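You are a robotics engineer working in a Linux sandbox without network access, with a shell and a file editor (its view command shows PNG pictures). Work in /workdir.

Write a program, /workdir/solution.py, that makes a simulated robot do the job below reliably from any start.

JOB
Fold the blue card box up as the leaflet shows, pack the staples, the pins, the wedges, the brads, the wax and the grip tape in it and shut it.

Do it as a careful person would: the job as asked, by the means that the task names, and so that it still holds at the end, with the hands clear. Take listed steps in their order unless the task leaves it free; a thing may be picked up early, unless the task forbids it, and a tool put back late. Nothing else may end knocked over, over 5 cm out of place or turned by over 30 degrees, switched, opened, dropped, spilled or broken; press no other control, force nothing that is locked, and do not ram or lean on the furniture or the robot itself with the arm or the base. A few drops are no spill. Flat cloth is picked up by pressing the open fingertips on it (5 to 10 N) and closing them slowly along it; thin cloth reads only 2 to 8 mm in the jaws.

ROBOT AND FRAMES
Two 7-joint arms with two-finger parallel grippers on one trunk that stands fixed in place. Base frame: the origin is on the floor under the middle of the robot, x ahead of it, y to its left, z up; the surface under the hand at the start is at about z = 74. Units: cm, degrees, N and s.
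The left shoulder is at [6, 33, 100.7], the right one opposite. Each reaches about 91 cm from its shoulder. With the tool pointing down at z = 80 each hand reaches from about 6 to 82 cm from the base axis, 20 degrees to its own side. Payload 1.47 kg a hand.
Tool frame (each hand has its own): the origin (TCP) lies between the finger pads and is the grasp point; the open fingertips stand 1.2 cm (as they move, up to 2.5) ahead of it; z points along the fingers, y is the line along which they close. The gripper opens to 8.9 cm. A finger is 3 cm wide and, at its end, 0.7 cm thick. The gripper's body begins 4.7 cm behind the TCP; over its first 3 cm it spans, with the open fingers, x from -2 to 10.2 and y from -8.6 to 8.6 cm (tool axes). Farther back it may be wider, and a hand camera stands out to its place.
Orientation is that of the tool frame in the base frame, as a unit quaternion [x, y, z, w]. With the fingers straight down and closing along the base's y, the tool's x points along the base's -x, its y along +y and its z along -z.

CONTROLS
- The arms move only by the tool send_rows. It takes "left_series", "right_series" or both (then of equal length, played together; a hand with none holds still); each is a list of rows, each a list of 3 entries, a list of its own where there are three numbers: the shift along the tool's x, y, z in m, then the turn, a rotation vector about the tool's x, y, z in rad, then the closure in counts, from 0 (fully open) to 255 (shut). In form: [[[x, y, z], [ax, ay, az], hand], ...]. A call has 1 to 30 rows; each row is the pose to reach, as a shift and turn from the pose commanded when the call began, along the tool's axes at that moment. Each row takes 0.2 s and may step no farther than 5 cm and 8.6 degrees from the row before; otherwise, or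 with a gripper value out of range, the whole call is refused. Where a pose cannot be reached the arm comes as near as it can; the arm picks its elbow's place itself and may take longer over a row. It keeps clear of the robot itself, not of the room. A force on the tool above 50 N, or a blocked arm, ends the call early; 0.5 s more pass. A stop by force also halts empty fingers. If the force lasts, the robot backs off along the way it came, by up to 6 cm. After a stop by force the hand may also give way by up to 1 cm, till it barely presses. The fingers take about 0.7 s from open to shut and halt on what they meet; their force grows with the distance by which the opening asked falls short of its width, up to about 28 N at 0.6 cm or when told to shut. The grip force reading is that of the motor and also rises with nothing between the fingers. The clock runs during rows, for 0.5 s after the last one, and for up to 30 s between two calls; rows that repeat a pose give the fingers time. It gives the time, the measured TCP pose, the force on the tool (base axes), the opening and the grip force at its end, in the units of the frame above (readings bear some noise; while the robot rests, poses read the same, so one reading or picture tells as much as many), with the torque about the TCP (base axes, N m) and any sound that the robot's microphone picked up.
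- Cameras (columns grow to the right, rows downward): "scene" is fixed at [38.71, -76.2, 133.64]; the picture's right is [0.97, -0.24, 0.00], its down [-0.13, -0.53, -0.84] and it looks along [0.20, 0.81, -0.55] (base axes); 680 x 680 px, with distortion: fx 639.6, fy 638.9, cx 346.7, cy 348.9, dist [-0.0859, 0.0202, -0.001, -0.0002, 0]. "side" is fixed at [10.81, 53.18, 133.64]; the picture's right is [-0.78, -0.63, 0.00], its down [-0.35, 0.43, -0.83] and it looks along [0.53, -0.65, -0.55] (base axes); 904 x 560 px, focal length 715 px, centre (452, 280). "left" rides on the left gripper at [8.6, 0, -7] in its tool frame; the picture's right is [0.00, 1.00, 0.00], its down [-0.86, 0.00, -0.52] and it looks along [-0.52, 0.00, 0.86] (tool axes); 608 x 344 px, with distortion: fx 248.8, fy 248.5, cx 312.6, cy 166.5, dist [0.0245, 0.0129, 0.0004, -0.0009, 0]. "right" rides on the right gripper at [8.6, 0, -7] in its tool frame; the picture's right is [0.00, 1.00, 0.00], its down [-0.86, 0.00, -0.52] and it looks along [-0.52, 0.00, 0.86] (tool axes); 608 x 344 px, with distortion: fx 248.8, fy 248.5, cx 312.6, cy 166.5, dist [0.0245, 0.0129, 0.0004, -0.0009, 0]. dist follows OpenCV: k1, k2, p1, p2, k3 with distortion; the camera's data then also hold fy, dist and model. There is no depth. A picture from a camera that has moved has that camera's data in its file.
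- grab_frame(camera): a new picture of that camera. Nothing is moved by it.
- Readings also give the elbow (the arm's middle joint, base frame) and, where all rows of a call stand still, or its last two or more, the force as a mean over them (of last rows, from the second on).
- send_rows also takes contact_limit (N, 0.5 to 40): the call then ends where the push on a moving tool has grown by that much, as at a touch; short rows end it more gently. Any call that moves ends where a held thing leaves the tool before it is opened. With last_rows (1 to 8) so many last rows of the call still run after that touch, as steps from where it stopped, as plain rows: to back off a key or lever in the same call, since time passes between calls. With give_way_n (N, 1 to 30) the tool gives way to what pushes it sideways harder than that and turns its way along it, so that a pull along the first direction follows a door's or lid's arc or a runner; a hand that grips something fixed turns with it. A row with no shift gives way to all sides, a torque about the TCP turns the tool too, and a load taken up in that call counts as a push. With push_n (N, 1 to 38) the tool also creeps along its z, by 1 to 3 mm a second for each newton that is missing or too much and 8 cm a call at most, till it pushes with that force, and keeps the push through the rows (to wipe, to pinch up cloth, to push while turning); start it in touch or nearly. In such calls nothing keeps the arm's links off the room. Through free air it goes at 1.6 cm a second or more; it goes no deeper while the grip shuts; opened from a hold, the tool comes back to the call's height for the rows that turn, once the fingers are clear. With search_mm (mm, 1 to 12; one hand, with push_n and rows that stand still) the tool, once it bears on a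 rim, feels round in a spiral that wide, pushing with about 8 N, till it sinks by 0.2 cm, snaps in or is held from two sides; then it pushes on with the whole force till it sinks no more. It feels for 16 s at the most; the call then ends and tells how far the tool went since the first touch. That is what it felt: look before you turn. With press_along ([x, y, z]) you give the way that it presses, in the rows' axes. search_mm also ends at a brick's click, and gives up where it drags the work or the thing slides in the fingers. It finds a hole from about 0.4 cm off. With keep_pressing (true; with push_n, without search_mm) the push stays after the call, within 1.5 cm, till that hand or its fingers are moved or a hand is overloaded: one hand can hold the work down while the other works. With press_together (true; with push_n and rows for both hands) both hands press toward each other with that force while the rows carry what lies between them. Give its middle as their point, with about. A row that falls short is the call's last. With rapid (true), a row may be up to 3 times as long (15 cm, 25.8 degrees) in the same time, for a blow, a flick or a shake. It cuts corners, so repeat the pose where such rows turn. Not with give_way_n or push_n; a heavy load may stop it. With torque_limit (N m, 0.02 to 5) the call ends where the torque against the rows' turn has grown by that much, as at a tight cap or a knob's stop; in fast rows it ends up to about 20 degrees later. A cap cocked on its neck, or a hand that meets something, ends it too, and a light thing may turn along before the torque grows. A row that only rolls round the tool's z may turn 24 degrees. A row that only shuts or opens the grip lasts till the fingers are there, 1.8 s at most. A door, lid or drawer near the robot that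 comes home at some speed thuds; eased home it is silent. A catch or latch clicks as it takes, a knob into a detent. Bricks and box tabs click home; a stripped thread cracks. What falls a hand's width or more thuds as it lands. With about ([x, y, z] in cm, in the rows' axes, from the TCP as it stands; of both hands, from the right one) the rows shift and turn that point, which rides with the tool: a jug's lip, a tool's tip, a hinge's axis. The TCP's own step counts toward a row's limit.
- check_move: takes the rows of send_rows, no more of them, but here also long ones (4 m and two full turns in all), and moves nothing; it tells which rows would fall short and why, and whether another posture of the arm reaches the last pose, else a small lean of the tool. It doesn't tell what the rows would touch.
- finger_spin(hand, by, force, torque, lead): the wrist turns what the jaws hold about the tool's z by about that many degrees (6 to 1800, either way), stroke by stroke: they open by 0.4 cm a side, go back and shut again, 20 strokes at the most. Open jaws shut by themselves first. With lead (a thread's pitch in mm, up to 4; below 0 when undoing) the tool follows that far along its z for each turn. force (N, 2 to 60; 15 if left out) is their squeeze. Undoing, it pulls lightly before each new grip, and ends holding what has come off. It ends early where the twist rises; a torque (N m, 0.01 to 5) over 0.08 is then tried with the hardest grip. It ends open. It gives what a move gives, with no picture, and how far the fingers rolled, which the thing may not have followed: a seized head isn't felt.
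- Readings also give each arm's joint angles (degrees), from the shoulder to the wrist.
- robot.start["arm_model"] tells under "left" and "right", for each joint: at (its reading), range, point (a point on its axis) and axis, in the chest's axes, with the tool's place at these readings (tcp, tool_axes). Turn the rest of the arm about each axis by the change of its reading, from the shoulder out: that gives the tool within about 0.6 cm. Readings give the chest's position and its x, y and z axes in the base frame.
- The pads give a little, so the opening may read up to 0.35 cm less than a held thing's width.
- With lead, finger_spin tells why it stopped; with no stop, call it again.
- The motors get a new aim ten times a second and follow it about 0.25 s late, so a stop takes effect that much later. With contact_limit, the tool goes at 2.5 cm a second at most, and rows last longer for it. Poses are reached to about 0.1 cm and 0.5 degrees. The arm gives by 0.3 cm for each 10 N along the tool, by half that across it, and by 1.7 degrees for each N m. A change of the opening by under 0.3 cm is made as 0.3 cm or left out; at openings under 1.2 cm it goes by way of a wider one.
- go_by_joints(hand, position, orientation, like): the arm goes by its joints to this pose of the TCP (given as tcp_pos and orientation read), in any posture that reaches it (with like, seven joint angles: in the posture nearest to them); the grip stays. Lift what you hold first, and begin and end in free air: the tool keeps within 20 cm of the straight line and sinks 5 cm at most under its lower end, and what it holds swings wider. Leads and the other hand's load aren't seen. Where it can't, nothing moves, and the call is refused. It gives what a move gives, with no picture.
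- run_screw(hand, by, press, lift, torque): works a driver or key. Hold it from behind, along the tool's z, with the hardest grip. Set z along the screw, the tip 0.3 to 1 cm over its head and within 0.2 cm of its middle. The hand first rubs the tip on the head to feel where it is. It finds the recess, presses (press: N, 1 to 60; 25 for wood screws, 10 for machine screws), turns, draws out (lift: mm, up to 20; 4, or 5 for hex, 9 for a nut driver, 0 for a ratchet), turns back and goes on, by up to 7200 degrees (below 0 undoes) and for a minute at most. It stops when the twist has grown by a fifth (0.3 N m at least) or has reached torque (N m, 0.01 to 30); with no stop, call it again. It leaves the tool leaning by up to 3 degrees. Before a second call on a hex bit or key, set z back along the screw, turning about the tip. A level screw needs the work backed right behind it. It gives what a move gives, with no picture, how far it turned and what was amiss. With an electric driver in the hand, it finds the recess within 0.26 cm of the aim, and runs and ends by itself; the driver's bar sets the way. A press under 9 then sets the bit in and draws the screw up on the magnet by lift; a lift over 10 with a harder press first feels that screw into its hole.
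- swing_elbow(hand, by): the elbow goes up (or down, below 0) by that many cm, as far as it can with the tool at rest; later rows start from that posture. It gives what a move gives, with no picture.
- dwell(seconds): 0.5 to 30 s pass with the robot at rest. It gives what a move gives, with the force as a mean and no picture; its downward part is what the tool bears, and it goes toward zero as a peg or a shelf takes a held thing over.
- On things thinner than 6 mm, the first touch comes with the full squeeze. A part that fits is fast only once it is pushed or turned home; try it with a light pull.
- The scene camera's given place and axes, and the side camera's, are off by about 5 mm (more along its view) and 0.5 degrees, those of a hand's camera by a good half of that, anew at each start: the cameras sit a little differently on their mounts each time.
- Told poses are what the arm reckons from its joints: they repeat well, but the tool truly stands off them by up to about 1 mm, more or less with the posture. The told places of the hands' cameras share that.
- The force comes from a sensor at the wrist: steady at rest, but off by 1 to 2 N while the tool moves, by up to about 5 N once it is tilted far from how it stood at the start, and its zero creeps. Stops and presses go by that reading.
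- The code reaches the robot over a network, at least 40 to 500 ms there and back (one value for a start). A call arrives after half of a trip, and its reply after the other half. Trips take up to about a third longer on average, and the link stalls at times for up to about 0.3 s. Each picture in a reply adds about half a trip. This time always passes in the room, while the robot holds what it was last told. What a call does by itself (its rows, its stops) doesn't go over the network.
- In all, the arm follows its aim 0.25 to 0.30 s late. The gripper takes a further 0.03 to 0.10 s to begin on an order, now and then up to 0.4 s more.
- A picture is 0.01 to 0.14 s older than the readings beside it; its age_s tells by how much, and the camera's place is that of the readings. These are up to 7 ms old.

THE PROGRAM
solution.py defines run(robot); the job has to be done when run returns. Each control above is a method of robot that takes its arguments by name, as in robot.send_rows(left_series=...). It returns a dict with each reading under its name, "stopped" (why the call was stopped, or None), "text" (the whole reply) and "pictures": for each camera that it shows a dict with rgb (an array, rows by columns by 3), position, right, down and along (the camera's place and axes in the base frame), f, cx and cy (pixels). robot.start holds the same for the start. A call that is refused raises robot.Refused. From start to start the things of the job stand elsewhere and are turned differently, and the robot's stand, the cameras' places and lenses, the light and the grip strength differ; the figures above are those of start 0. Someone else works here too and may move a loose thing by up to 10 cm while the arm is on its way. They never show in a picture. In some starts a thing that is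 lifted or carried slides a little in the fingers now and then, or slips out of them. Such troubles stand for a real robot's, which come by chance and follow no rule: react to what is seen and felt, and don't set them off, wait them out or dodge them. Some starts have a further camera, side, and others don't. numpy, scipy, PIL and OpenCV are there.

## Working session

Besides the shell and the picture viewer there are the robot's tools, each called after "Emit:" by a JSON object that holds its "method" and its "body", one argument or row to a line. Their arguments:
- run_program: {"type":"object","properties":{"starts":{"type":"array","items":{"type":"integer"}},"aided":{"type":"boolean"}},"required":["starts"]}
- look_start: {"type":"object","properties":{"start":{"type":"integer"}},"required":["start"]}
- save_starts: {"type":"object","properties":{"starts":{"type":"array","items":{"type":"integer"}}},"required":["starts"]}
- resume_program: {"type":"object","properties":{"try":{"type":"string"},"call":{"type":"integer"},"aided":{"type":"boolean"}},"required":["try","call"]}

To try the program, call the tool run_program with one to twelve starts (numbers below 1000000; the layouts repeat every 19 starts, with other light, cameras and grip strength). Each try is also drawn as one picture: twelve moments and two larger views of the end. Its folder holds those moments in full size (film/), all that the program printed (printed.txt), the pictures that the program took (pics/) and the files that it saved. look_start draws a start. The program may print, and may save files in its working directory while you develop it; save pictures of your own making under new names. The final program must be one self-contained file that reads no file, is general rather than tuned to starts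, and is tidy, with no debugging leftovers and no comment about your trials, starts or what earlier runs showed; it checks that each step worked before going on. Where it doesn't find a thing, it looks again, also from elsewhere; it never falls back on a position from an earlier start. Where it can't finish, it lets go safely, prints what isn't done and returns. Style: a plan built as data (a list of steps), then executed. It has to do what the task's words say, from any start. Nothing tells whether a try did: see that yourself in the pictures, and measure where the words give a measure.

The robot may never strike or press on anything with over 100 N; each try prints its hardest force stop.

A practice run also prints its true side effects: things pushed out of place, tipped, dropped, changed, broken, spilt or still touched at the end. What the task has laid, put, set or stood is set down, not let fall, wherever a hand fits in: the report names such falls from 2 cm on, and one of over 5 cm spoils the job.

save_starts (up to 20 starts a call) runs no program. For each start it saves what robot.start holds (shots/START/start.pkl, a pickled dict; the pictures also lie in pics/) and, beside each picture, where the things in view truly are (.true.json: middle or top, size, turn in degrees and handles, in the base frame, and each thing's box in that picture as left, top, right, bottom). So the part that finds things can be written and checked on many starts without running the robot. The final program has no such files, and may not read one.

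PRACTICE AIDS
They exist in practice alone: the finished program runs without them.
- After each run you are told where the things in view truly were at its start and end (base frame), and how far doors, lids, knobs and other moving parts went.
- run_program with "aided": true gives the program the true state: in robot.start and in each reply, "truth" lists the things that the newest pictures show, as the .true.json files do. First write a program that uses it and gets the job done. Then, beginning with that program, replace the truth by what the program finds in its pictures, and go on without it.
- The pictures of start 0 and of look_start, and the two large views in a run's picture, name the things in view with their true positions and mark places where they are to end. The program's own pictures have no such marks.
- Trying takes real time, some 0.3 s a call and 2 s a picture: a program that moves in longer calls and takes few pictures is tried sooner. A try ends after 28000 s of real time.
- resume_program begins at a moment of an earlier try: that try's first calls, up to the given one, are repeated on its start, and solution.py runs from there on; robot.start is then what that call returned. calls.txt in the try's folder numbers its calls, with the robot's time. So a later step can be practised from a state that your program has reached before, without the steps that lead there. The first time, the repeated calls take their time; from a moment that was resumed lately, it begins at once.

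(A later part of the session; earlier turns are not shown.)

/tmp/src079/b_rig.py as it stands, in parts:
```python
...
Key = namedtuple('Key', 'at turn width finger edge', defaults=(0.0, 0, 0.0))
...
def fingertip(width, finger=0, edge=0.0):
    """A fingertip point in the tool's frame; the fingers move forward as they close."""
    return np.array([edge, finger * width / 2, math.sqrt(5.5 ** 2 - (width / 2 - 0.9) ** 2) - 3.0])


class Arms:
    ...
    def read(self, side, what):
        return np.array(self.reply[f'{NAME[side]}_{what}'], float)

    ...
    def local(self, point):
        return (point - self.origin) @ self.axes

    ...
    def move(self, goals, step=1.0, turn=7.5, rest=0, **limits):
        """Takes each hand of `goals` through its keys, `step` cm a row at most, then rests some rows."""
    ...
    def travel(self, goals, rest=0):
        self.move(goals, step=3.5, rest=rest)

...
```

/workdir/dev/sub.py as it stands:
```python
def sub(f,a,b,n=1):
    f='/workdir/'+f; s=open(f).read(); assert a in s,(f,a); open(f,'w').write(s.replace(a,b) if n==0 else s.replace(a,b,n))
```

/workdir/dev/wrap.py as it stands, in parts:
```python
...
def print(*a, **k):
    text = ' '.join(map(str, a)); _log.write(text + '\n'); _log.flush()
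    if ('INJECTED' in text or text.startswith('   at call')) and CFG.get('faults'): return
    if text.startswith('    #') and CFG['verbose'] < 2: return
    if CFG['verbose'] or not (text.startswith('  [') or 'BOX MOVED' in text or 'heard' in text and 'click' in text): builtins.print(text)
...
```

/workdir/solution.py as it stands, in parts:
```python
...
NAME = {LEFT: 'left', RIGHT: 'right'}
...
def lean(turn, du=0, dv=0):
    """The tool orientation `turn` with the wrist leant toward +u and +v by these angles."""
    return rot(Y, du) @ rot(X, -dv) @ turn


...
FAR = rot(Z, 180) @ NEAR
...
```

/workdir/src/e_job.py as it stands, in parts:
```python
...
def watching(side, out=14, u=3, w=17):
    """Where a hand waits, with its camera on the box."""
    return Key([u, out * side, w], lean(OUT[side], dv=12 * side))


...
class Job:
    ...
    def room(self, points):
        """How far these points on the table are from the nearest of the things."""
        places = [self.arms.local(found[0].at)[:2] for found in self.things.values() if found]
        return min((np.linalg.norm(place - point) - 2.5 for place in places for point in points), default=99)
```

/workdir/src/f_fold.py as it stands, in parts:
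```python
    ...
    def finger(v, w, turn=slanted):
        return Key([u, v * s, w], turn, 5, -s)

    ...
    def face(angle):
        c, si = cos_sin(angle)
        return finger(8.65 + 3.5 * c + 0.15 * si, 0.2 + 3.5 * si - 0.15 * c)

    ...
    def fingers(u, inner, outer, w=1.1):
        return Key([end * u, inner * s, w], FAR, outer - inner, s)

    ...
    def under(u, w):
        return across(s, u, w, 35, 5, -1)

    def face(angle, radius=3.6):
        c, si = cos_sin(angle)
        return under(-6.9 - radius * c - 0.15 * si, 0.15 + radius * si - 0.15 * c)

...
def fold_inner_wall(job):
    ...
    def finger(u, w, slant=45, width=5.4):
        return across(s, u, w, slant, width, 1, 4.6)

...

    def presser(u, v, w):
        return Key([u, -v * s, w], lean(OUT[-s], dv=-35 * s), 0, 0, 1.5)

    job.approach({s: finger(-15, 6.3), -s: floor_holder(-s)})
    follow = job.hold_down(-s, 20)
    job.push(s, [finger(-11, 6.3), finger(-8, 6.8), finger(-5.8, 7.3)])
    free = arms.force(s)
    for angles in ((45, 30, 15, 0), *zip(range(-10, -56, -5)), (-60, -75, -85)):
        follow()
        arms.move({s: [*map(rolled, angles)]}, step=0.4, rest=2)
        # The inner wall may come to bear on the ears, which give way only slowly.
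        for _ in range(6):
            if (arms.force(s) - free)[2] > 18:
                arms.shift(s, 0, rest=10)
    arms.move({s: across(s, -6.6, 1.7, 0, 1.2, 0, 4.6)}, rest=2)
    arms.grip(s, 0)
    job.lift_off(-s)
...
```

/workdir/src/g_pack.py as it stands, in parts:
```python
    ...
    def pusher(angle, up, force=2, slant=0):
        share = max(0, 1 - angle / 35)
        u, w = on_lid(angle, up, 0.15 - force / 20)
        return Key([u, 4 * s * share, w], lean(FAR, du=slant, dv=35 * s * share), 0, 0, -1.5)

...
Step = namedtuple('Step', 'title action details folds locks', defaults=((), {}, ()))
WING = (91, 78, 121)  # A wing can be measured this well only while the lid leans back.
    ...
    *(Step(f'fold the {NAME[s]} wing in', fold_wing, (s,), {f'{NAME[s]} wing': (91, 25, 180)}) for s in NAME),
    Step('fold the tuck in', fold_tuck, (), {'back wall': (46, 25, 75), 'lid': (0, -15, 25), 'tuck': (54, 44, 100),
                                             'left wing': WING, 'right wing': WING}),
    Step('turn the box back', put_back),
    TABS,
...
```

```bash
cd /workdir; grep -n "" runs/080_start95/log.txt | sed -n '5,26p' | sed -E 's/ +/ /g' | cut -c1-175; python3 - <<'EOF'
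import glob,re
import numpy as np
# largest force on any hand per function, over the dev runs
M={}
for d in sorted(glob.glob('/workdir/runs/080_*'))+sorted(glob.glob('/workdir/runs/077_*')):
    if d.endswith('74'): continue
    m1={}
    for l in open(d+'/log.txt'):
        m=re.match(r'    #\d+ (\w+):(\d+)',l)
        if m:
            F=max(np.linalg.norm([float(x) for x in f.split()]) for f in re.findall(r'F\[(.*?)\]',l))
            m1[m[1]]=max(m1.get(m[1],0),F)
    for k,v in m1.items(): M.setdefault(k,[]).append(round(v))
for k,v in M.items():
    if max(v)>25: print(k,sorted(v))
EOF
```

```text
5: [18 t=25 v1] find the blank: q=0.99 err(0.0,-0.0,0) at(52,-10,8)
6: #21 approach:716 l [-0.03 11.47 1.07] d[-0.03 0.05 0.01] F[ 0. -0. -0.] w5.00 g0 r [-0.02 0.98 1.5 ] d[-0.02 -0.02 -0. ] F[-1. 1. 2.] w0.00 g22
7: #25 hold_down:723 l [-0.03 11.46 1.08] d[-0.03 0.04 0.02] F[ 0. -0. -0.] w5.00 g0 r [0.03 0.96 0.61] d[ 0.03 -0.04 0.18] F[-3. 1. 6.] w0.00 g23
8: #26 hold_down:723 l [-0.06 11.47 1.1 ] d[-0.06 0.06 0.04] F[ 0. -0. -0.] w5.00 g0 r [0.07 0.96 0.48] d[ 0.07 -0.04 0.98] F[-9. -1. 24.] w0.00 g23
9: #27 hold_down:723 l [-0.07 11.46 1.1 ] d[-0.07 0.05 0.04] F[ 0. -0. -0.] w5.00 g0 r [0.08 0.97 0.48] d[ 0.08 -0.03 1.2 ] F[-11. -2. 29.] w0.00 g22
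10: #28 peel:737 l [ 0. 11.47 0.94] d[0. 0.06 0.03] F[ 0. -0. -0.] w5.00 g0 r [0.09 0.97 0.48] d[ 0.09 -0.03 1.2 ] F[-10. -2. 29.] w0.00 g22
11: #29 peel:737 l [-0.05 11.39 0.77] d[-0.05 -0.02 0.02] F[ 0. -0. 0.] w5.00 g0 r [0.1 0.97 0.48] d[ 0.1 -0.03 1.2 ] F[-10. -2. 28.] w0.00 g23
12: #30 peel:737 l [-0.08 11.39 0.6 ] d[-0.08 -0.02 0. ] F[ 0. -0. -0.] w5.00 g0 r [0.1 0.97 0.48] d[ 0.1 -0.03 1.2 ] F[-10. -2. 28.] w0.00 g22
13: #31 peel:737 l [-0.07 11.4 0.47] d[-0.07 -0.01 0.03] F[ 0. -0. -0.] w5.00 g0 r [0.11 0.97 0.48] d[ 0.11 -0.03 1.2 ] F[-10. -2. 28.] w0.00 g22
14: #32 peel:737 l [-0.05 11.43 0.3 ] d[-0.05 0.02 0.02] F[ 0. -0. -0.] w5.00 g0 r [0.12 0.98 0.48] d[ 0.12 -0.02 1.2 ] F[-10. -2. 28.] w0.00 g23
15: #33 peel:737 l [ 0.01 11.4 0.25] d[ 0.01 -0.01 0.13] F[ 1. -0. 2.] w5.00 g0 r [0.12 0.98 0.48] d[ 0.12 -0.02 1.2 ] F[-9. -1. 28.] w0.00 g22
16: #34 peel:737 l [ 0. 11.39 0.24] d[ 0. -0.03 0.27] F[-0. 1. 5.] w5.03 g0 r [0.14 1. 0.46] d[ 0.14 -0. 1.18] F[-9. -1. 28.] w0.00 g22
17: #35 peel:740 l [ 0.04 10.97 0.23] d[0.04 0.17 0.26] F[-0. 3. 5.] w5.07 g2 r [0.15 1. 0.46] d[ 0.15 -0. 1.18] F[-9. -1. 28.] w0.00 g22
18: #36 peel:740 l [ 0.03 10.86 0.21] d[0.03 0.59 0.24] F[-1. 8. 7.] w5.14 g4 r [0.16 1. 0.46] d[ 0.16 -0. 1.18] F[-9. -1. 28.] w0.00 g23
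19: #37 peel:740 l [ 0.08 10.79 0.2 ] d[0.08 0.87 0.23] F[-2. 12. 8.] w5.25 g7 r [0.16 1. 0.46] d[ 0.16 -0. 1.18] F[-8. -1. 27.] w0.00 g22
20: #38 peel:740 l [ 0.09 10.75 0.19] d[0.09 1.01 0.22] F[-3. 15. 10.] w5.33 g8 r [0.18 0.98 0.46] d[ 0.18 -0.02 1.18] F[-8. -1. 27.] w0.00 g22
21: at call 39, step from 18, v1: fold_side:886>peel:745>move:1588>move:199>play:1626>play:234
22:Trouble in "fold the left side up": stopped in row 3 (right hand): the force on the tool passed its limit at 50 N (the readings are from after the stop); the commanded pose
23: #40 draw_out:798 l [ 0.11 11.36 19.02] d[0.06 0.14 0.02] F[ 0. 0. -0.] w5.00 g0 r [0.16 0.93 0.57] d[-0.03 0.05 -0.1 ] F[-2. 1. 5.] w0.00 g0
24: #41 draw_out:798 l [ 0.1 11.35 18.99] d[ 0.04 0.14 -0.01] F[ 0. 0. -0.] w5.00 g0 r [ 0.12 -3.15 18.76] d[-0.03 0.02 -0.24] F[-1. 2. 1.] w0.00 g0
25: #42 look:671 l [ 3.06 14.09 16.95] d[ 0.06 0.09 -0.05] F[ 0. -0. -0.] w0.00 g23 r [ 2.99 -13.87 16.8 ] d[-0.01 0.13 -0.2 ] F[-0. 1. 0.] w0.00 g0
26: [45 t=75 v2] left side up: q=0.99 err(-0.0,-0.0,-0) at(52,-10,9)
hold_down [27, 28, 28, 28, 29, 29, 29, 29, 29, 29, 29, 30, 30, 30, 30, 30, 31, 31, 31, 31, 31, 31, 32]
peel [27, 27, 28, 28, 28, 28, 29, 29, 29, 29, 29, 29, 30, 30, 30, 30, 30, 31, 31, 31, 31, 31, 31]
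fold_side [24, 26, 26, 26, 26, 27, 27, 27, 27, 27, 27, 27, 28, 28, 28, 28, 28, 28, 29, 29, 29, 29, 29]
push [24, 26, 26, 26, 26, 26, 26, 26, 26, 26, 27, 27, 27, 27, 27, 27, 28, 28, 28, 28, 28, 28, 28]
fold_inner_wall [27, 28, 30, 31, 31, 31, 32, 32, 32, 32, 32, 33, 36, 36, 39, 40, 41, 42, 43, 43, 43, 46, 46]
seat_tabs [24, 25, 25, 25, 26, 26, 26, 26, 26, 26, 26, 26, 27, 27, 27, 27, 27, 27, 27, 27, 27, 28, 28]
```

```bash
cd /workdir; awk 'length>124 {print FILENAME":"FNR": "length}' src/*.py | tr '\n' ' '; echo; awk 'length>124 {print}' src/*.py; python3 -m pyflakes --version 2>/dev/null; python3 -c "import pycodestyle" 2>&1 | tail -1
```

```text
src/b_rig.py:160: 130 src/c_card.py:227: 125 src/e_job.py:62: 130 src/e_job.py:97: 126 src/f_fold.py:20: 127 src/f_fold.py:40: 137 src/f_fold.py:88: 129 src/f_fold.py:132: 135 src/f_fold.py:241: 141 src/f_fold.py:295: 131 src/f_fold.py:310: 135 src/g_pack.py:76: 129 src/g_pack.py:103: 146 src/g_pack.py:244: 126 src/g_pack.py:273: 143 src/g_pack.py:274: 140 
                self.move({side: Key(self.local(p + r @ fingertip(w)), self.axes.T @ r, w) for side, (p, r, w) in wanted.items()})
                change = -np.linalg.solve(weighted @ slope + np.diag(hold), weighted @ miss + hold * (values - start)[:free])
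            self.arms.travel({side: [post._replace(turn=self.arms.key(side).turn), post] for side, post in posts.items()}, rest=2)
        moved = max(abs(self.card.state[name] - before[name]) / limit for name, limit in (('x', 0.5), ('y', 0.5), ('yaw', 2)))
    for keys in ({side: Key([0, 15 * side, 19], lean(FAR, du=-25)) for side in NAME}, {side: watching(side) for side in NAME}):
    u = max(np.arange(-4, 4.1, 0.5), key=lambda u: min(1, job.room([(u - 1.5, 15 * s), (u + 1.5, 15 * s), (u, 16 * s)])) - 0.01 * abs(u))
    arms.move({s: [fingers(12.4, 9.9, 11.5, 2.2), fingers(11.9, 7.5, 11, 2.1), fingers(10.3, 5.9, 10.5), fingers(8.1, 4.8, 10.5),
    job.push(s, [under(-17.8, 0.5), under(-12.3, 0.5), under(-11.5, 0.9), face(25, 4.2), face(40, 3.8), *map(face, range(55, 96, 10))])
               s: [finger(50 * t + (rest + tilt) * (1 - t), 2.5 - 1.3 * t, 40 + 10 * t, 7, tilt * (1 - t)) for t in shares]}, step=3, rest=1)
    arms.move({s: [finger(4.1, 7.5, 3.6), finger(4.2, 6.5, 3.1), finger(4.4, 4.3, 2.7), finger(5.55, 4.3, 1.5)]}, step=0.4, rest=8)
        return Key(behind_lid(angle, 12.75, 0, 0) + swing @ [0, 3.5 * side, out], swing @ lean(OUT[side], dv=30 * side), width, finger)
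    return [key._replace(at=at) for at in ([u, v, start], [u, out, start], [min(u, 2), out, start], [min(u, 2), 17 * side, end])]
        near = [found for found in sightings(view, 0.3 * in_tray(key.at))[name] if found.doubt < 1.1 and np.linalg.norm(found.at - place.at) < 12]
    arms.move({s: [pusher(42, 8, 2.5), pusher(48, 5.5, 4, 10), pusher(55, 5, 4, 10), pusher(60, 5, 4, 10)]}, step=0.5, rest=1)
    Step('fold the front wall up', fold_front_wall, (), {'front wall': (42, 33, 70), 'wall top': (10, -20, 90), 'inner wall': (15, -20, 121)}),
    Step('fold the inner wall in', fold_inner_wall, (), {'front wall': (90, 78, 102), 'wall top': (90, 0, 180), 'inner wall': (90, 0, 180)},
ModuleNotFoundError: No module named 'pycodestyle'
```

```bash
cd /workdir; cp -r src /tmp/src082; cat > /tmp/e5.py <<'EOF'
exec(open('/workdir/dev/sub.py').read())
sub('src/b_rig.py', """                self.move({side: Key(self.local(p + r @ fingertip(w)), self.axes.T @ r, w) for side, (p, r, w) in wanted.items()})
""", """                self.move({side: Key(self.local(p + r @ fingertip(w)), self.axes.T @ r, w)
                           for side, (p, r, w) in wanted.items()})
""")
sub('src/c_card.py', """                change = -np.linalg.solve(weighted @ slope + np.diag(hold), weighted @ miss + hold * (values - start)[:free])
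""", """                change = -np.linalg.solve(weighted @ slope + np.diag(hold),
                                          weighted @ miss + hold * (values - start)[:free])
""")
sub('src/e_job.py', """            self.arms.travel({side: [post._replace(turn=self.arms.key(side).turn), post] for side, post in posts.items()}, rest=2)
""", """            self.arms.travel({side: [post._replace(turn=self.arms.key(side).turn), post]
                              for side, post in posts.items()}, rest=2)
""")
sub('src/e_job.py', """        moved = max(abs(self.card.state[name] - before[name]) / limit for name, limit in (('x', 0.5), ('y', 0.5), ('yaw', 2)))
        self.card.state = before
        if moved > 1 or not clear:
""", """        moved = any(abs(self.card.state[name] - before[name]) > limit
                    for name, limit in (('x', 0.5), ('y', 0.5), ('yaw', 2)))
        self.card.state = before
        if moved or not clear:
""")
sub('src/f_fold.py', """    for keys in ({side: Key([0, 15 * side, 19], lean(FAR, du=-25)) for side in NAME}, {side: watching(side) for side in NAME}):
""", """    for keys in ({side: Key([0, 15 * side, 19], lean(FAR, du=-25)) for side in NAME},
                 {side: watching(side) for side in NAME}):
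""")
sub('src/f_fold.py', """    u = max(np.arange(-4, 4.1, 0.5), key=lambda u: min(1, job.room([(u - 1.5, 15 * s), (u + 1.5, 15 * s), (u, 16 * s)])) - 0.01 * abs(u))
""", """    u = max(np.arange(-4, 4.1, 0.5),
            key=lambda u: min(1, job.room([(u - 1.5, 15 * s), (u + 1.5, 15 * s), (u, 16 * s)])) - 0.01 * abs(u))
""")
sub('src/f_fold.py', """    arms.move({s: [fingers(12.4, 9.9, 11.5, 2.2), fingers(11.9, 7.5, 11, 2.1), fingers(10.3, 5.9, 10.5), fingers(8.1, 4.8, 10.5),
                   fingers(6.5, 4.7, 10.3), fingers(5, 4.7, 9.2), fingers(2.2, 4.9, 8.9)]}, step=0.6, rest=1)
""", """    arms.move({s: [fingers(12.4, 9.9, 11.5, 2.2), fingers(11.9, 7.5, 11, 2.1), fingers(10.3, 5.9, 10.5),
                   fingers(8.1, 4.8, 10.5), fingers(6.5, 4.7, 10.3), fingers(5, 4.7, 9.2), fingers(2.2, 4.9, 8.9)]},
              step=0.6, rest=1)
""")
sub('src/f_fold.py', """under(-11.5, 0.9), face(25, 4.2), face(40, 3.8), *map""", """under(-11.5, 0.9),
                 face(25, 4.2), face(40, 3.8), *map""")
sub('src/f_fold.py', """               s: [finger(50 * t + (rest + tilt) * (1 - t), 2.5 - 1.3 * t, 40 + 10 * t, 7, tilt * (1 - t)) for t in shares]}, step=3, rest=1)
""", """               s: [finger(50 * t + (rest + tilt) * (1 - t), 2.5 - 1.3 * t, 40 + 10 * t, 7, tilt * (1 - t))
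                   for t in shares]}, step=3, rest=1)
""")
sub('src/f_fold.py', """finger(5.55, 4.3, 1.5)]}, step=0.4, rest=8)
""", """finger(5.55, 4.3, 1.5)]},
              step=0.4, rest=8)
""")
sub('src/f_fold.py', """swing @ [0, 3.5 * side, out], swing @ lean""", """swing @ [0, 3.5 * side, out],
                   swing @ lean""")
sub('src/g_pack.py', """    return [key._replace(at=at) for at in ([u, v, start], [u, out, start], [min(u, 2), out, start], [min(u, 2), 17 * side, end])]
""", """    return [key._replace(at=at)
            for at in ([u, v, start], [u, out, start], [min(u, 2), out, start], [min(u, 2), 17 * side, end])]
""")
sub('src/g_pack.py', """[name] if found.doubt < 1.1 and""", """[name]
                if found.doubt < 1.1 and""")
sub('src/g_pack.py', """pusher(60, 5, 4, 10)]}, step=0.5, rest=1)
""", """pusher(60, 5, 4, 10)]},
              step=0.5, rest=1)
""")
sub('src/g_pack.py', """fold_front_wall, (), {'front wall'""", """fold_front_wall, (),
         {'front wall'""")
sub('src/g_pack.py', """fold_inner_wall, (), {'front wall'""", """fold_inner_wall, (),
         {'front wall'""")
sub('src/g_pack.py', """    Step('fold the tuck in', fold_tuck, (), {'back wall': (46, 25, 75), 'lid': (0, -15, 25), 'tuck': (54, 44, 100),
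                                             'left wing': WING, 'right wing': WING}),
""", """    Step('fold the tuck in', fold_tuck, (),
         {'back wall': (46, 25, 75), 'lid': (0, -15, 25), 'tuck': (54, 44, 100), 'left wing': WING, 'right wing': WING}),
""")
sub('src/f_fold.py', """    for angles in ((45, 30, 15, 0), *zip(range(-10, -56, -5)), (-60, -75, -85)):
""", """    for angles in ([45, 30, 15, 0], *([angle] for angle in range(-10, -56, -5)), [-60, -75, -85]):
""")
EOF
python3 /tmp/e5.py; awk 'length>124 {print FILENAME":"FNR": "length}' src/*.py; dev/b final; wc solution.py; grep -n "#" solution.py | grep -v "^[0-9]*:# ---" | cut -c1-150 | wc -l; grep -n "open(\|import\|truth" solution.py
```

```text
 1511  9422 73540 solution.py
38
7:import math
8:import re
9:from collections import namedtuple
11:import cv2
12:import numpy as np
13:from scipy.ndimage import map_coordinates
14:from scipy.spatial.transform import Rotation
```

Emit:
{"method": "run_program", "body": {
  "starts": [104,105,106,107,108,109,111,112,113,114,115,116]
}}

```text
start 104: the program ran to its end; ended at 1309 s after 573 calls; force stops 0; side effects: none; picture: runs/083_start104/film.png
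truly, at the start (base frame, cm): blue card box middle [41.1, 3.9, 74.1], turned -79.0 degrees; staples middle [41.7, 21.9, 74.9], turned -103.0 degrees; blue card box inside top [41.2, 4.0, 74.3], turned -79.0 degrees; pins middle [71.6, -20.4, 74.9], turned 24.0 degrees; wedges middle [57.3, 27.5, 74.9], turned 39.0 degrees; brads middle [45.1, -17.1, 74.9], turned -38.0 degrees; wax middle [33.9, -16.2, 74.9], turned 166.0 degrees; grip tape middle [32.0, 23.1, 74.9], turned -18.0 degrees; blue card box right side middle [43.2, -6.9, 74.1], turned to 0.0 degrees (shut 90.0, open 0.0); leather grip middle [42.5, -33.0, 74.9], turned -90.0 degrees; stop collar middle [50.5, -33.0, 74.6], turned -90.0 degrees; blue card box right back ear middle [52.3, -5.1, 74.1], turned to 0.0 degrees (shut 90.0, open 0.0); blue card box right front ear middle [33.9, -8.7, 74.1], turned to -0.0 degrees (shut 90.0, open 0.0); cap nut middle [59.0, -32.5, 75.0], turned -90.0 degrees; brass ferrule middle [43.5, -39.5, 74.4], turned -90.0 degrees; blue card box left side middle [38.9, 14.8, 74.1], turned to 0.0 degrees (shut 90.0, open 0.0)
truly, at the end (base frame, cm): blue card box middle [41.5, 4.2, 74.1], turned -79.0 degrees; staples middle [43.7, 10.1, 75.2], turned 10.0 degrees; blue card box inside top [41.6, 4.2, 74.3], turned -79.0 degrees; pins middle [45.6, -0.6, 75.2], turned -169.0 degrees; wedges middle [38.1, 8.9, 75.2], turned 11.0 degrees; brads middle [40.5, -1.4, 75.2], turned 11.0 degrees; wax middle [44.6, 4.7, 75.2], turned 151.0 degrees; grip tape middle [39.1, 3.7, 75.2], turned 11.0 degrees; blue card box left lid wing middle [40.3, 12.2, 77.0], turned to 91.1 degrees (shut 90.0, open 0.0); blue card box right lid wing middle [43.4, -3.8, 77.0], turned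 to 90.9 degrees (shut 90.0, open 0.0); blue card box left side middle [39.8, 12.7, 76.6], turned to 89.3 degrees (shut 90.0, open 0.0); blue card box right side middle [43.1, -4.4, 76.6], turned to 89.3 degrees (shut 90.0, open 0.0); blue card box left back ear middle [46.8, 11.3, 76.6], turned to 89.5 degrees (shut 90.0, open 0.0); blue card box right back ear middle [49.1, -0.5, 76.6], turned to 89.5 degrees (shut 90.0, open 0.0); blue card box lid middle [42.1, 4.3, 78.9], turned to 92.6 degrees (shut 90.0, open 0.0); blue card box left front ear middle [33.9, 8.6, 76.6], turned to 89.6 degrees (shut 90.0, open 0.0)
truly, parts that move: blue card box right side turns from 90 (shut) to 0 (open) degrees: 0 at the start, 0 to 139.4 on the way, 89.3 at the end; blue card box right back ear turns from 90 (shut) to 0 (open) degrees: 0 at the start, -10.3 to 158.5 on the way, 89.5 at the end; blue card box right front ear turns from 90 (shut) to 0 (open) degrees: -0 at the start, -10.3 to 151.7 on the way, 89.6 at the end; blue card box left side turns from 90 (shut) to 0 (open) degrees: 0 at the start, 0 to 138.4 on the way, 89.3 at the end; blue card box left back ear turns from 90 (shut) to 0 (open) degrees: 0 at the start, -8.1 to 157.5 on the way, 89.5 at the end; blue card box left front ear turns from 90 (shut) to 0 (open) degrees: -0 at the start, -8.1 to 153.3 on the way, 89.6 at the end; blue card box left lid wing turns from 90 (shut) to 0 (open) degrees: 0 at the start, 0 to 160.6 on the way, 91.1 at the end; blue card box back wall turns from 90 (shut) to 0 (open) degrees: -0 at the start, -0.3 to 90.5 on the way, 89.5 at the end
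The box is folded, packed and shut.

start 105: the program ran to its end; ended at 1120 s after 603 calls; force stops 0; side effects: none; picture: runs/083_start105/film.png
truly, at the start (base frame, cm): blue card box middle [48.3, 9.0, 74.1], turned -68.0 degrees; staples middle [30.4, 21.2, 74.9], turned -40.0 degrees; blue card box inside top [48.5, 9.0, 74.3], turned -68.0 degrees; pins middle [35.9, -21.2, 74.9], turned -138.0 degrees; wedges middle [40.1, 30.5, 74.9], turned 95.0 degrees; brads middle [53.3, -20.1, 74.9], turned 127.0 degrees; wax middle [62.5, -5.1, 74.9], turned 82.0 degrees; grip tape middle [32.8, 30.3, 74.9], turned -119.0 degrees; blue card box left side middle [44.2, 19.2, 74.1], turned to -0.0 degrees (shut 90.0, open 0.0); blue card box left front ear middle [35.4, 15.7, 74.1], turned to -0.0 degrees (shut 90.0, open 0.0); blue card box left back ear middle [52.8, 22.7, 74.2], turned to 0.0 degrees (shut 90.0, open 0.0); blue card box right front ear middle [43.6, -4.8, 74.1], turned to -0.0 degrees (shut 90.0, open 0.0); blue card box inner wall middle [34.6, 3.5, 74.1], turned to 0.0 degrees (shut 90.0, open 0.0); blue card box wall top middle [37.1, 4.5, 74.1], turned to 0.0 degrees (shut 90.0, open 0.0); blue card box front wall middle [39.7, 5.5, 74.1], turned to -0.0 degrees (shut 90.0, open 0.0); blue card box right side middle [52.4, -1.3, 74.1], turned to 0.0 degrees (shut 90.0, open 0.0)
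truly, at the end (base frame, cm): blue card box middle [49.0, 9.5, 74.1], turned -69.0 degrees; staples middle [50.0, 15.6, 75.2], turned 20.0 degrees; blue card box inside top [49.1, 9.5, 74.3], turned -69.0 degrees; pins middle [53.8, 5.4, 75.2], turned -160.0 degrees; wedges middle [45.0, 13.7, 75.2], turned -161.0 degrees; brads middle [48.5, 3.4, 75.2], turned -160.0 degrees; wax middle [52.2, 10.6, 75.2], turned -9.0 degrees; grip tape middle [46.5, 8.5, 75.2], turned -89.0 degrees; blue card box left lid wing middle [46.4, 17.3, 77.1], turned to 90.6 degrees (shut 90.0, open 0.0); blue card box right lid wing middle [52.2, 1.9, 77.1], turned to 88.6 degrees (shut 90.0, open 0.0); blue card box left side middle [45.9, 17.6, 76.6], turned to 89.2 degrees (shut 90.0, open 0.0); blue card box right side middle [52.0, 1.3, 76.6], turned to 89.2 degrees (shut 90.0, open 0.0); blue card box left back ear middle [53.0, 17.4, 76.6], turned to 89.4 degrees (shut 90.0, open 0.0); blue card box right back ear middle [57.2, 6.2, 76.6], turned to 89.4 degrees (shut 90.0, open 0.0); blue card box lid middle [49.6, 9.7, 78.9], turned to 92.4 degrees (shut 90.0, open 0.0); blue card box left front ear middle [40.8, 12.5, 76.6], turned to 89.6 degrees (shut 90.0, open 0.0)
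truly, parts that move: blue card box left side turns from 90 (shut) to 0 (open) degrees: -0 at the start, -0 to 137.6 on the way, 89.2 at the end; blue card box left front ear turns from 90 (shut) to 0 (open) degrees: -0 at the start, -6.5 to 154.2 on the way, 89.6 at the end; blue card box left back ear turns from 90 (shut) to 0 (open) degrees: 0 at the start, -6.5 to 158.4 on the way, 89.4 at the end; blue card box right front ear turns from 90 (shut) to 0 (open) degrees: -0 at the start, -8.6 to 155.1 on the way, 89.6 at the end; blue card box inner wall turns from 90 (shut) to 0 (open) degrees: 0 at the start, 0 to 123.2 on the way, 95.1 at the end; blue card box wall top turns from 90 (shut) to 0 (open) degrees: 0 at the start, 0 to 85.3 on the way, 85.3 at the end; blue card box front wall turns from 90 (shut) to 0 (open) degrees: -0 at the start, -0.2 to 92.6 on the way, 89.5 at the end; blue card box right side turns from 90 (shut) to 0 (open) degrees: 0 at the start, 0 to 138.6 on the way, 89.2 at the end
Trouble in "pack the brads": it has slipped out of the fingers
The box is folded, packed and shut.

start 106: the program ran to its end; ended at 1157 s after 618 calls; force stops 0; side effects: none; picture: runs/083_start106/film.png
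truly, at the start (base frame, cm): blue card box middle [42.3, 1.9, 74.1], turned -58.0 degrees; staples middle [41.0, 20.7, 74.9], turned -61.0 degrees; blue card box inside top [42.5, 2.0, 74.3], turned -58.0 degrees; pins middle [35.8, -26.4, 74.9], turned 158.0 degrees; wedges middle [58.1, 27.9, 74.9], turned 24.0 degrees; brads middle [37.0, -17.5, 74.9], turned 70.0 degrees; wax middle [57.2, -18.7, 74.9], turned -22.0 degrees; grip tape middle [40.1, 29.5, 74.9], turned -24.0 degrees; blue card box left lid wing middle [52.5, 20.2, 74.1], turned to 0.0 degrees (shut 90.0, open 0.0); blue card box left back ear middle [44.2, 16.2, 74.1], turned to 0.0 degrees (shut 90.0, open 0.0); blue card box right front ear middle [40.3, -12.5, 74.1], turned to -0.0 degrees (shut 90.0, open 0.0); blue card box right side middle [48.3, -7.4, 74.1], turned to 0.0 degrees (shut 90.0, open 0.0); leather grip middle [42.5, -33.0, 74.9], turned -90.0 degrees; stop collar middle [50.5, -33.0, 74.6], turned -90.0 degrees; blue card box lid middle [57.6, 11.6, 74.1], turned to -0.0 degrees (shut 90.0, open 0.0); blue card box back wall middle [50.2, 6.9, 74.1], turned to -0.0 degrees (shut 90.0, open 0.0)
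truly, at the end (base frame, cm): blue card box middle [43.2, 2.0, 74.1], turned -57.0 degrees; staples middle [42.9, 8.4, 75.2], turned 33.0 degrees; blue card box inside top [43.4, 2.1, 74.3], turned -57.0 degrees; pins middle [48.6, -0.8, 75.2], turned -147.0 degrees; wedges middle [38.2, 5.2, 75.2], turned 32.0 degrees; brads middle [43.8, -3.9, 75.2], turned 33.0 degrees; wax middle [46.0, 3.9, 75.2], turned -6.0 degrees; grip tape middle [41.3, 0.8, 75.2], turned 106.0 degrees; blue card box right lid wing middle [48.0, -4.7, 77.1], turned to 89.7 degrees (shut 90.0, open 0.0); blue card box left lid wing middle [39.1, 9.2, 77.1], turned to 88.4 degrees (shut 90.0, open 0.0); blue card box right side middle [48.0, -5.3, 76.6], turned to 89.2 degrees (shut 90.0, open 0.0); blue card box left side middle [38.5, 9.3, 76.6], turned to 89.2 degrees (shut 90.0, open 0.0); blue card box right back ear middle [52.0, 0.6, 76.6], turned to 89.4 degrees (shut 90.0, open 0.0); blue card box left back ear middle [45.5, 10.6, 76.6], turned to 89.4 degrees (shut 90.0, open 0.0); blue card box lid middle [43.8, 2.4, 78.9], turned to 92.5 degrees (shut 90.0, open 0.0); blue card box right front ear middle [40.8, -6.4, 76.6], turned to 89.6 degrees (shut 90.0, open 0.0)
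truly, parts that move: blue card box left lid wing turns from 90 (shut) to 0 (open) degrees: 0 at the start, 0 to 159 on the way, 88.4 at the end; blue card box left back ear turns from 90 (shut) to 0 (open) degrees: 0 at the start, -9.9 to 160.2 on the way, 89.4 at the end; blue card box right front ear turns from 90 (shut) to 0 (open) degrees: -0 at the start, -8 to 151.9 on the way, 89.6 at the end; blue card box right side turns from 90 (shut) to 0 (open) degrees: 0 at the start, 0 to 138.4 on the way, 89.2 at the end; blue card box lid turns from 90 (shut) to 0 (open) degrees: -0 at the start, -0.3 to 92.6 on the way, 92.5 at the end; blue card box back wall turns from 90 (shut) to 0 (open) degrees: -0 at the start, -0.4 to 90.5 on the way, 90.1 at the end; blue card box left side turns from 90 (shut) to 0 (open) degrees: 0 at the start, 0 to 139.3 on the way, 89.2 at the end; blue card box lid flap turns from 90 (shut) to 0 (open) degrees: 0 at the start, -1.1 to 103.8 on the way, 85.8 at the end
Trouble in "pack the staples": it has slipped out of the fingers
Trouble in "pack the staples": it has slipped out of the fingers
The box is folded, packed and shut.

start 107: the program ran to its end; ended at 1093 s after 597 calls; force stops 0; side effects: none; picture: runs/083_start107/film.png
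truly, at the start (base frame, cm): blue card box middle [48.8, -10.3, 74.1], turned -91.0 degrees; staples middle [51.3, 7.2, 74.9], turned 128.0 degrees; blue card box inside top [49.0, -10.3, 74.3], turned -91.0 degrees; pins middle [53.4, -31.6, 74.9], turned 20.0 degrees; wedges middle [70.9, 6.1, 74.9], turned 139.0 degrees; brads middle [54.2, -40.1, 74.9], turned -160.0 degrees; wax middle [44.9, -36.7, 74.9], turned 51.0 degrees; grip tape middle [39.5, 11.5, 74.9], turned -82.0 degrees; leather grip middle [47.5, -48.0, 74.9], turned -90.0 degrees; stop collar middle [55.5, -48.0, 74.6], turned -90.0 degrees; brass ferrule middle [48.5, -54.5, 74.4], turned -90.0 degrees; cap nut middle [64.0, -47.5, 75.0], turned -90.0 degrees; rubber buffer middle [63.5, -54.5, 74.5], turned -90.0 degrees; blue card box left side middle [48.9, 0.7, 74.1], turned to 0.0 degrees (shut 90.0, open 0.0); puller shaft middle [38.6, -66.0, 76.0], turned -180.0 degrees; puller claw middle [55.0, -63.1, 76.5], turned -90.0 degrees
truly, at the end (base frame, cm): blue card box middle [50.1, -10.6, 74.1], turned -90.0 degrees; staples middle [53.5, -5.2, 75.2], turned 180.0 degrees; blue card box inside top [50.3, -10.6, 74.3], turned -90.0 degrees; pins middle [53.1, -16.0, 75.2], turned 0.0 degrees; wedges middle [47.9, -5.2, 75.2], turned -1.0 degrees; brads middle [47.6, -16.1, 75.2], turned -180.0 degrees; wax middle [53.3, -10.7, 75.2], turned 54.0 degrees; grip tape middle [47.7, -10.7, 75.2], turned -51.0 degrees; blue card box right lid wing middle [50.5, -18.8, 77.1], turned to 89.0 degrees (shut 90.0, open 0.0); blue card box left lid wing middle [50.6, -2.3, 77.1], turned to 89.3 degrees (shut 90.0, open 0.0); blue card box right side middle [50.1, -19.2, 76.6], turned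 to 89.3 degrees (shut 90.0, open 0.0); blue card box left side middle [50.2, -1.9, 76.6], turned to 89.3 degrees (shut 90.0, open 0.0); blue card box right back ear middle [56.7, -16.6, 76.6], turned to 89.4 degrees (shut 90.0, open 0.0); blue card box left back ear middle [56.7, -4.6, 76.6], turned to 89.4 degrees (shut 90.0, open 0.0); blue card box lid middle [50.8, -10.6, 78.9], turned to 92.8 degrees (shut 90.0, open 0.0); blue card box right front ear middle [43.5, -16.3, 76.6], turned to 89.6 degrees (shut 90.0, open 0.0)
truly, parts that move: blue card box left side turns from 90 (shut) to 0 (open) degrees: 0 at the start, 0 to 138.7 on the way, 89.3 at the end; blue card box right side turns from 90 (shut) to 0 (open) degrees: 0 at the start, 0 to 138.5 on the way, 89.3 at the end; blue card box right front ear turns from 90 (shut) to 0 (open) degrees: -0 at the start, -8.2 to 152.6 on the way, 89.6 at the end; blue card box front wall turns from 90 (shut) to 0 (open) degrees: -0 at the start, -0.1 to 91.8 on the way, 89.5 at the end; blue card box wall top turns from 90 (shut) to 0 (open) degrees: -0 at the start, -0 to 84.5 on the way, 84.5 at the end; blue card box inner wall turns from 90 (shut) to 0 (open) degrees: 0 at the start, 0 to 123.2 on the way, 96 at the end; blue card box right back ear turns from 90 (shut) to 0 (open) degrees: 0 at the start, -8.2 to 159 on the way, 89.4 at the end; blue card box back wall turns from 90 (shut) to 0 (open) degrees: -0 at the start, -0.3 to 90.5 on the way, 89.8 at the end
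Trouble in "pack the pins": it has slipped out of the fingers
The box is folded, packed and shut.

start 108: the program ran to its end; ended at 1152 s after 570 calls; force stops 0; side effects: none; picture: runs/083_start108/film.png
truly, at the start (base frame, cm): blue card box middle [53.6, -9.6, 74.1], turned -88.0 degrees; staples middle [38.2, 10.7, 74.9], turned 171.0 degrees; blue card box inside top [53.7, -9.6, 74.3], turned -88.0 degrees; pins middle [61.1, -41.8, 74.9], turned -145.0 degrees; wedges middle [36.1, 2.4, 74.9], turned 4.0 degrees; brads middle [61.6, -33.7, 74.9], turned -132.0 degrees; wax middle [52.8, -38.2, 74.9], turned -142.0 degrees; grip tape middle [53.7, 11.7, 74.9], turned 94.0 degrees; blue card box left front ear middle [43.6, 1.0, 74.1], turned to -0.0 degrees (shut 90.0, open 0.0); stop collar middle [55.5, -48.0, 74.6], turned -90.0 degrees; blue card box left side middle [53.1, 1.4, 74.1], turned to -0.0 degrees (shut 90.0, open 0.0); leather grip middle [47.5, -48.0, 74.9], turned -90.0 degrees; cap nut middle [64.0, -47.5, 75.0], turned -90.0 degrees; brass ferrule middle [48.5, -54.5, 74.4], turned -90.0 degrees; blue card box right side middle [54.0, -20.7, 74.1], turned to -0.0 degrees (shut 90.0, open 0.0); blue card box left back ear middle [62.4, 1.8, 74.1], turned to 0.0 degrees (shut 90.0, open 0.0)
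truly, at the end (base frame, cm): blue card box middle [53.4, -9.5, 74.1], turned -90.0 degrees; staples middle [56.5, -4.1, 75.2], turned 180.0 degrees; blue card box inside top [53.5, -9.5, 74.3], turned -90.0 degrees; pins middle [56.3, -14.6, 75.2], turned 1.0 degrees; wedges middle [51.0, -4.2, 75.2], turned 0.0 degrees; brads middle [50.9, -14.8, 75.2], turned 1.0 degrees; wax middle [56.6, -9.3, 75.2], turned -142.0 degrees; grip tape middle [50.8, -9.5, 75.2], turned 124.0 degrees; blue card box right lid wing middle [53.9, -17.7, 77.1], turned to 88.4 degrees (shut 90.0, open 0.0); blue card box left lid wing middle [53.7, -1.2, 77.1], turned to 88.9 degrees (shut 90.0, open 0.0); blue card box right side middle [53.4, -18.2, 76.6], turned to 89.3 degrees (shut 90.0, open 0.0); blue card box left side middle [53.3, -0.8, 76.6], turned to 89.3 degrees (shut 90.0, open 0.0); blue card box right back ear middle [60.0, -15.4, 76.6], turned to 89.4 degrees (shut 90.0, open 0.0); blue card box left back ear middle [59.9, -3.4, 76.6], turned to 89.4 degrees (shut 90.0, open 0.0); blue card box lid middle [54.1, -9.5, 78.9], turned to 92.9 degrees (shut 90.0, open 0.0); blue card box right front ear middle [46.8, -15.3, 76.6], turned to 89.6 degrees (shut 90.0, open 0.0)
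truly, parts that move: blue card box left front ear turns from 90 (shut) to 0 (open) degrees: -0 at the start, -6.5 to 154.1 on the way, 90.1 at the end; blue card box left side turns from 90 (shut) to 0 (open) degrees: -0 at the start, -0 to 137.6 on the way, 89.3 at the end; blue card box right side turns from 90 (shut) to 0 (open) degrees: -0 at the start, -0 to 137.9 on the way, 89.3 at the end; blue card box left back ear turns from 90 (shut) to 0 (open) degrees: 0 at the start, -6.4 to 158.1 on the way, 89.4 at the end; blue card box right front ear turns from 90 (shut) to 0 (open) degrees: -0 at the start, -7 to 153.6 on the way, 89.6 at the end; blue card box right back ear turns from 90 (shut) to 0 (open) degrees: 0 at the start, -7 to 158 on the way, 89.4 at the end; blue card box wall top turns from 90 (shut) to 0 (open) degrees: -0 at the start, -0 to 84.1 on the way, 84.1 at the end; blue card box inner wall turns from 90 (shut) to 0 (open) degrees: -0 at the start, -0 to 124.3 on the way, 96.3 at the end
The box is folded, packed and shut.

start 109: the program ran to its end; ended at 1191 s after 618 calls; force stops 1, the hardest at 50 N; side effects: none; picture: runs/083_start109/film.png
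truly, at the start (base frame, cm): blue card box middle [50.2, -0.8, 74.1], turned -64.0 degrees; staples middle [54.9, 21.2, 74.9], turned 173.0 degrees; blue card box inside top [50.4, -0.7, 74.3], turned -64.0 degrees; pins middle [52.3, -23.0, 74.9], turned -127.0 degrees; wedges middle [44.4, 15.8, 74.9], turned -30.0 degrees; brads middle [39.8, -18.0, 74.9], turned 57.0 degrees; wax middle [43.6, -34.3, 74.9], turned 119.0 degrees; grip tape middle [45.1, 23.2, 74.9], turned -147.0 degrees; blue card box left back ear middle [53.8, 13.2, 74.1], turned to 0.0 degrees (shut 90.0, open 0.0); blue card box left lid wing middle [62.5, 16.2, 74.1], turned to 0.0 degrees (shut 90.0, open 0.0); blue card box left side middle [45.4, 9.2, 74.1], turned to 0.0 degrees (shut 90.0, open 0.0); blue card box right front ear middle [46.4, -14.8, 74.1], turned to -0.0 degrees (shut 90.0, open 0.0); blue card box lid middle [66.6, 7.1, 74.1], turned to -0.0 degrees (shut 90.0, open 0.0); blue card box back wall middle [58.6, 3.3, 74.1], turned to -0.0 degrees (shut 90.0, open 0.0); leather grip middle [52.5, -38.0, 74.9], turned -90.0 degrees; blue card box lid flap middle [74.1, 10.7, 74.1], turned to 0.0 degrees (shut 90.0, open 0.0)
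truly, at the end (base frame, cm): blue card box middle [51.1, -1.1, 74.1], turned -64.0 degrees; staples middle [51.4, 5.0, 75.2], turned -154.0 degrees; blue card box inside top [51.2, -1.1, 74.3], turned -64.0 degrees; pins middle [56.1, -4.5, 75.2], turned -154.0 degrees; wedges middle [46.7, 2.7, 75.2], turned 26.0 degrees; brads middle [51.3, -6.9, 75.2], turned 26.0 degrees; wax middle [54.0, 0.4, 75.2], turned 150.0 degrees; grip tape middle [48.8, -2.2, 75.2], turned -56.0 degrees; blue card box right lid wing middle [55.1, -8.3, 77.1], turned to 89.9 degrees (shut 90.0, open 0.0); blue card box left lid wing middle [47.8, 6.4, 77.1], turned to 90.8 degrees (shut 90.0, open 0.0); blue card box right side middle [54.9, -8.9, 76.6], turned to 89.2 degrees (shut 90.0, open 0.0); blue card box left side middle [47.2, 6.6, 76.6], turned to 89.2 degrees (shut 90.0, open 0.0); blue card box right back ear middle [59.6, -3.6, 76.6], turned to 89.4 degrees (shut 90.0, open 0.0); blue card box left back ear middle [54.4, 7.1, 76.6], turned to 89.4 degrees (shut 90.0, open 0.0); blue card box lid middle [51.7, -0.8, 78.9], turned to 92.3 degrees (shut 90.0, open 0.0); blue card box right front ear middle [47.7, -9.2, 76.6], turned to 89.6 degrees (shut 90.0, open 0.0)
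truly, parts that move: blue card box left back ear turns from 90 (shut) to 0 (open) degrees: 0 at the start, -10.9 to 160.1 on the way, 89.4 at the end; blue card box left lid wing turns from 90 (shut) to 0 (open) degrees: 0 at the start, 0 to 162.3 on the way, 90.8 at the end; blue card box left side turns from 90 (shut) to 0 (open) degrees: 0 at the start, 0 to 139.7 on the way, 89.2 at the end; blue card box right front ear turns from 90 (shut) to 0 (open) degrees: -0 at the start, -7.1 to 152.6 on the way, 89.6 at the end; blue card box lid turns from 90 (shut) to 0 (open) degrees: -0 at the start, -0.1 to 92.3 on the way, 92.3 at the end; blue card box back wall turns from 90 (shut) to 0 (open) degrees: -0 at the start, -0.2 to 90.5 on the way, 90 at the end; blue card box lid flap turns from 90 (shut) to 0 (open) degrees: 0 at the start, -1.5 to 104.1 on the way, 86.1 at the end; blue card box right side turns from 90 (shut) to 0 (open) degrees: 0 at the start, 0 to 138 on the way, 89.2 at the end
Trouble in "press the tabs home": stopped in row 3 (left hand): the force on the tool passed its limit at 50 N (the readings are from after the stop); the commanded pose is now the measured one
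The box is folded, packed and shut.

start 111: the program ran to its end; ended at 1203 s after 594 calls; force stops 0; side effects: none; picture: runs/083_start111/film.png
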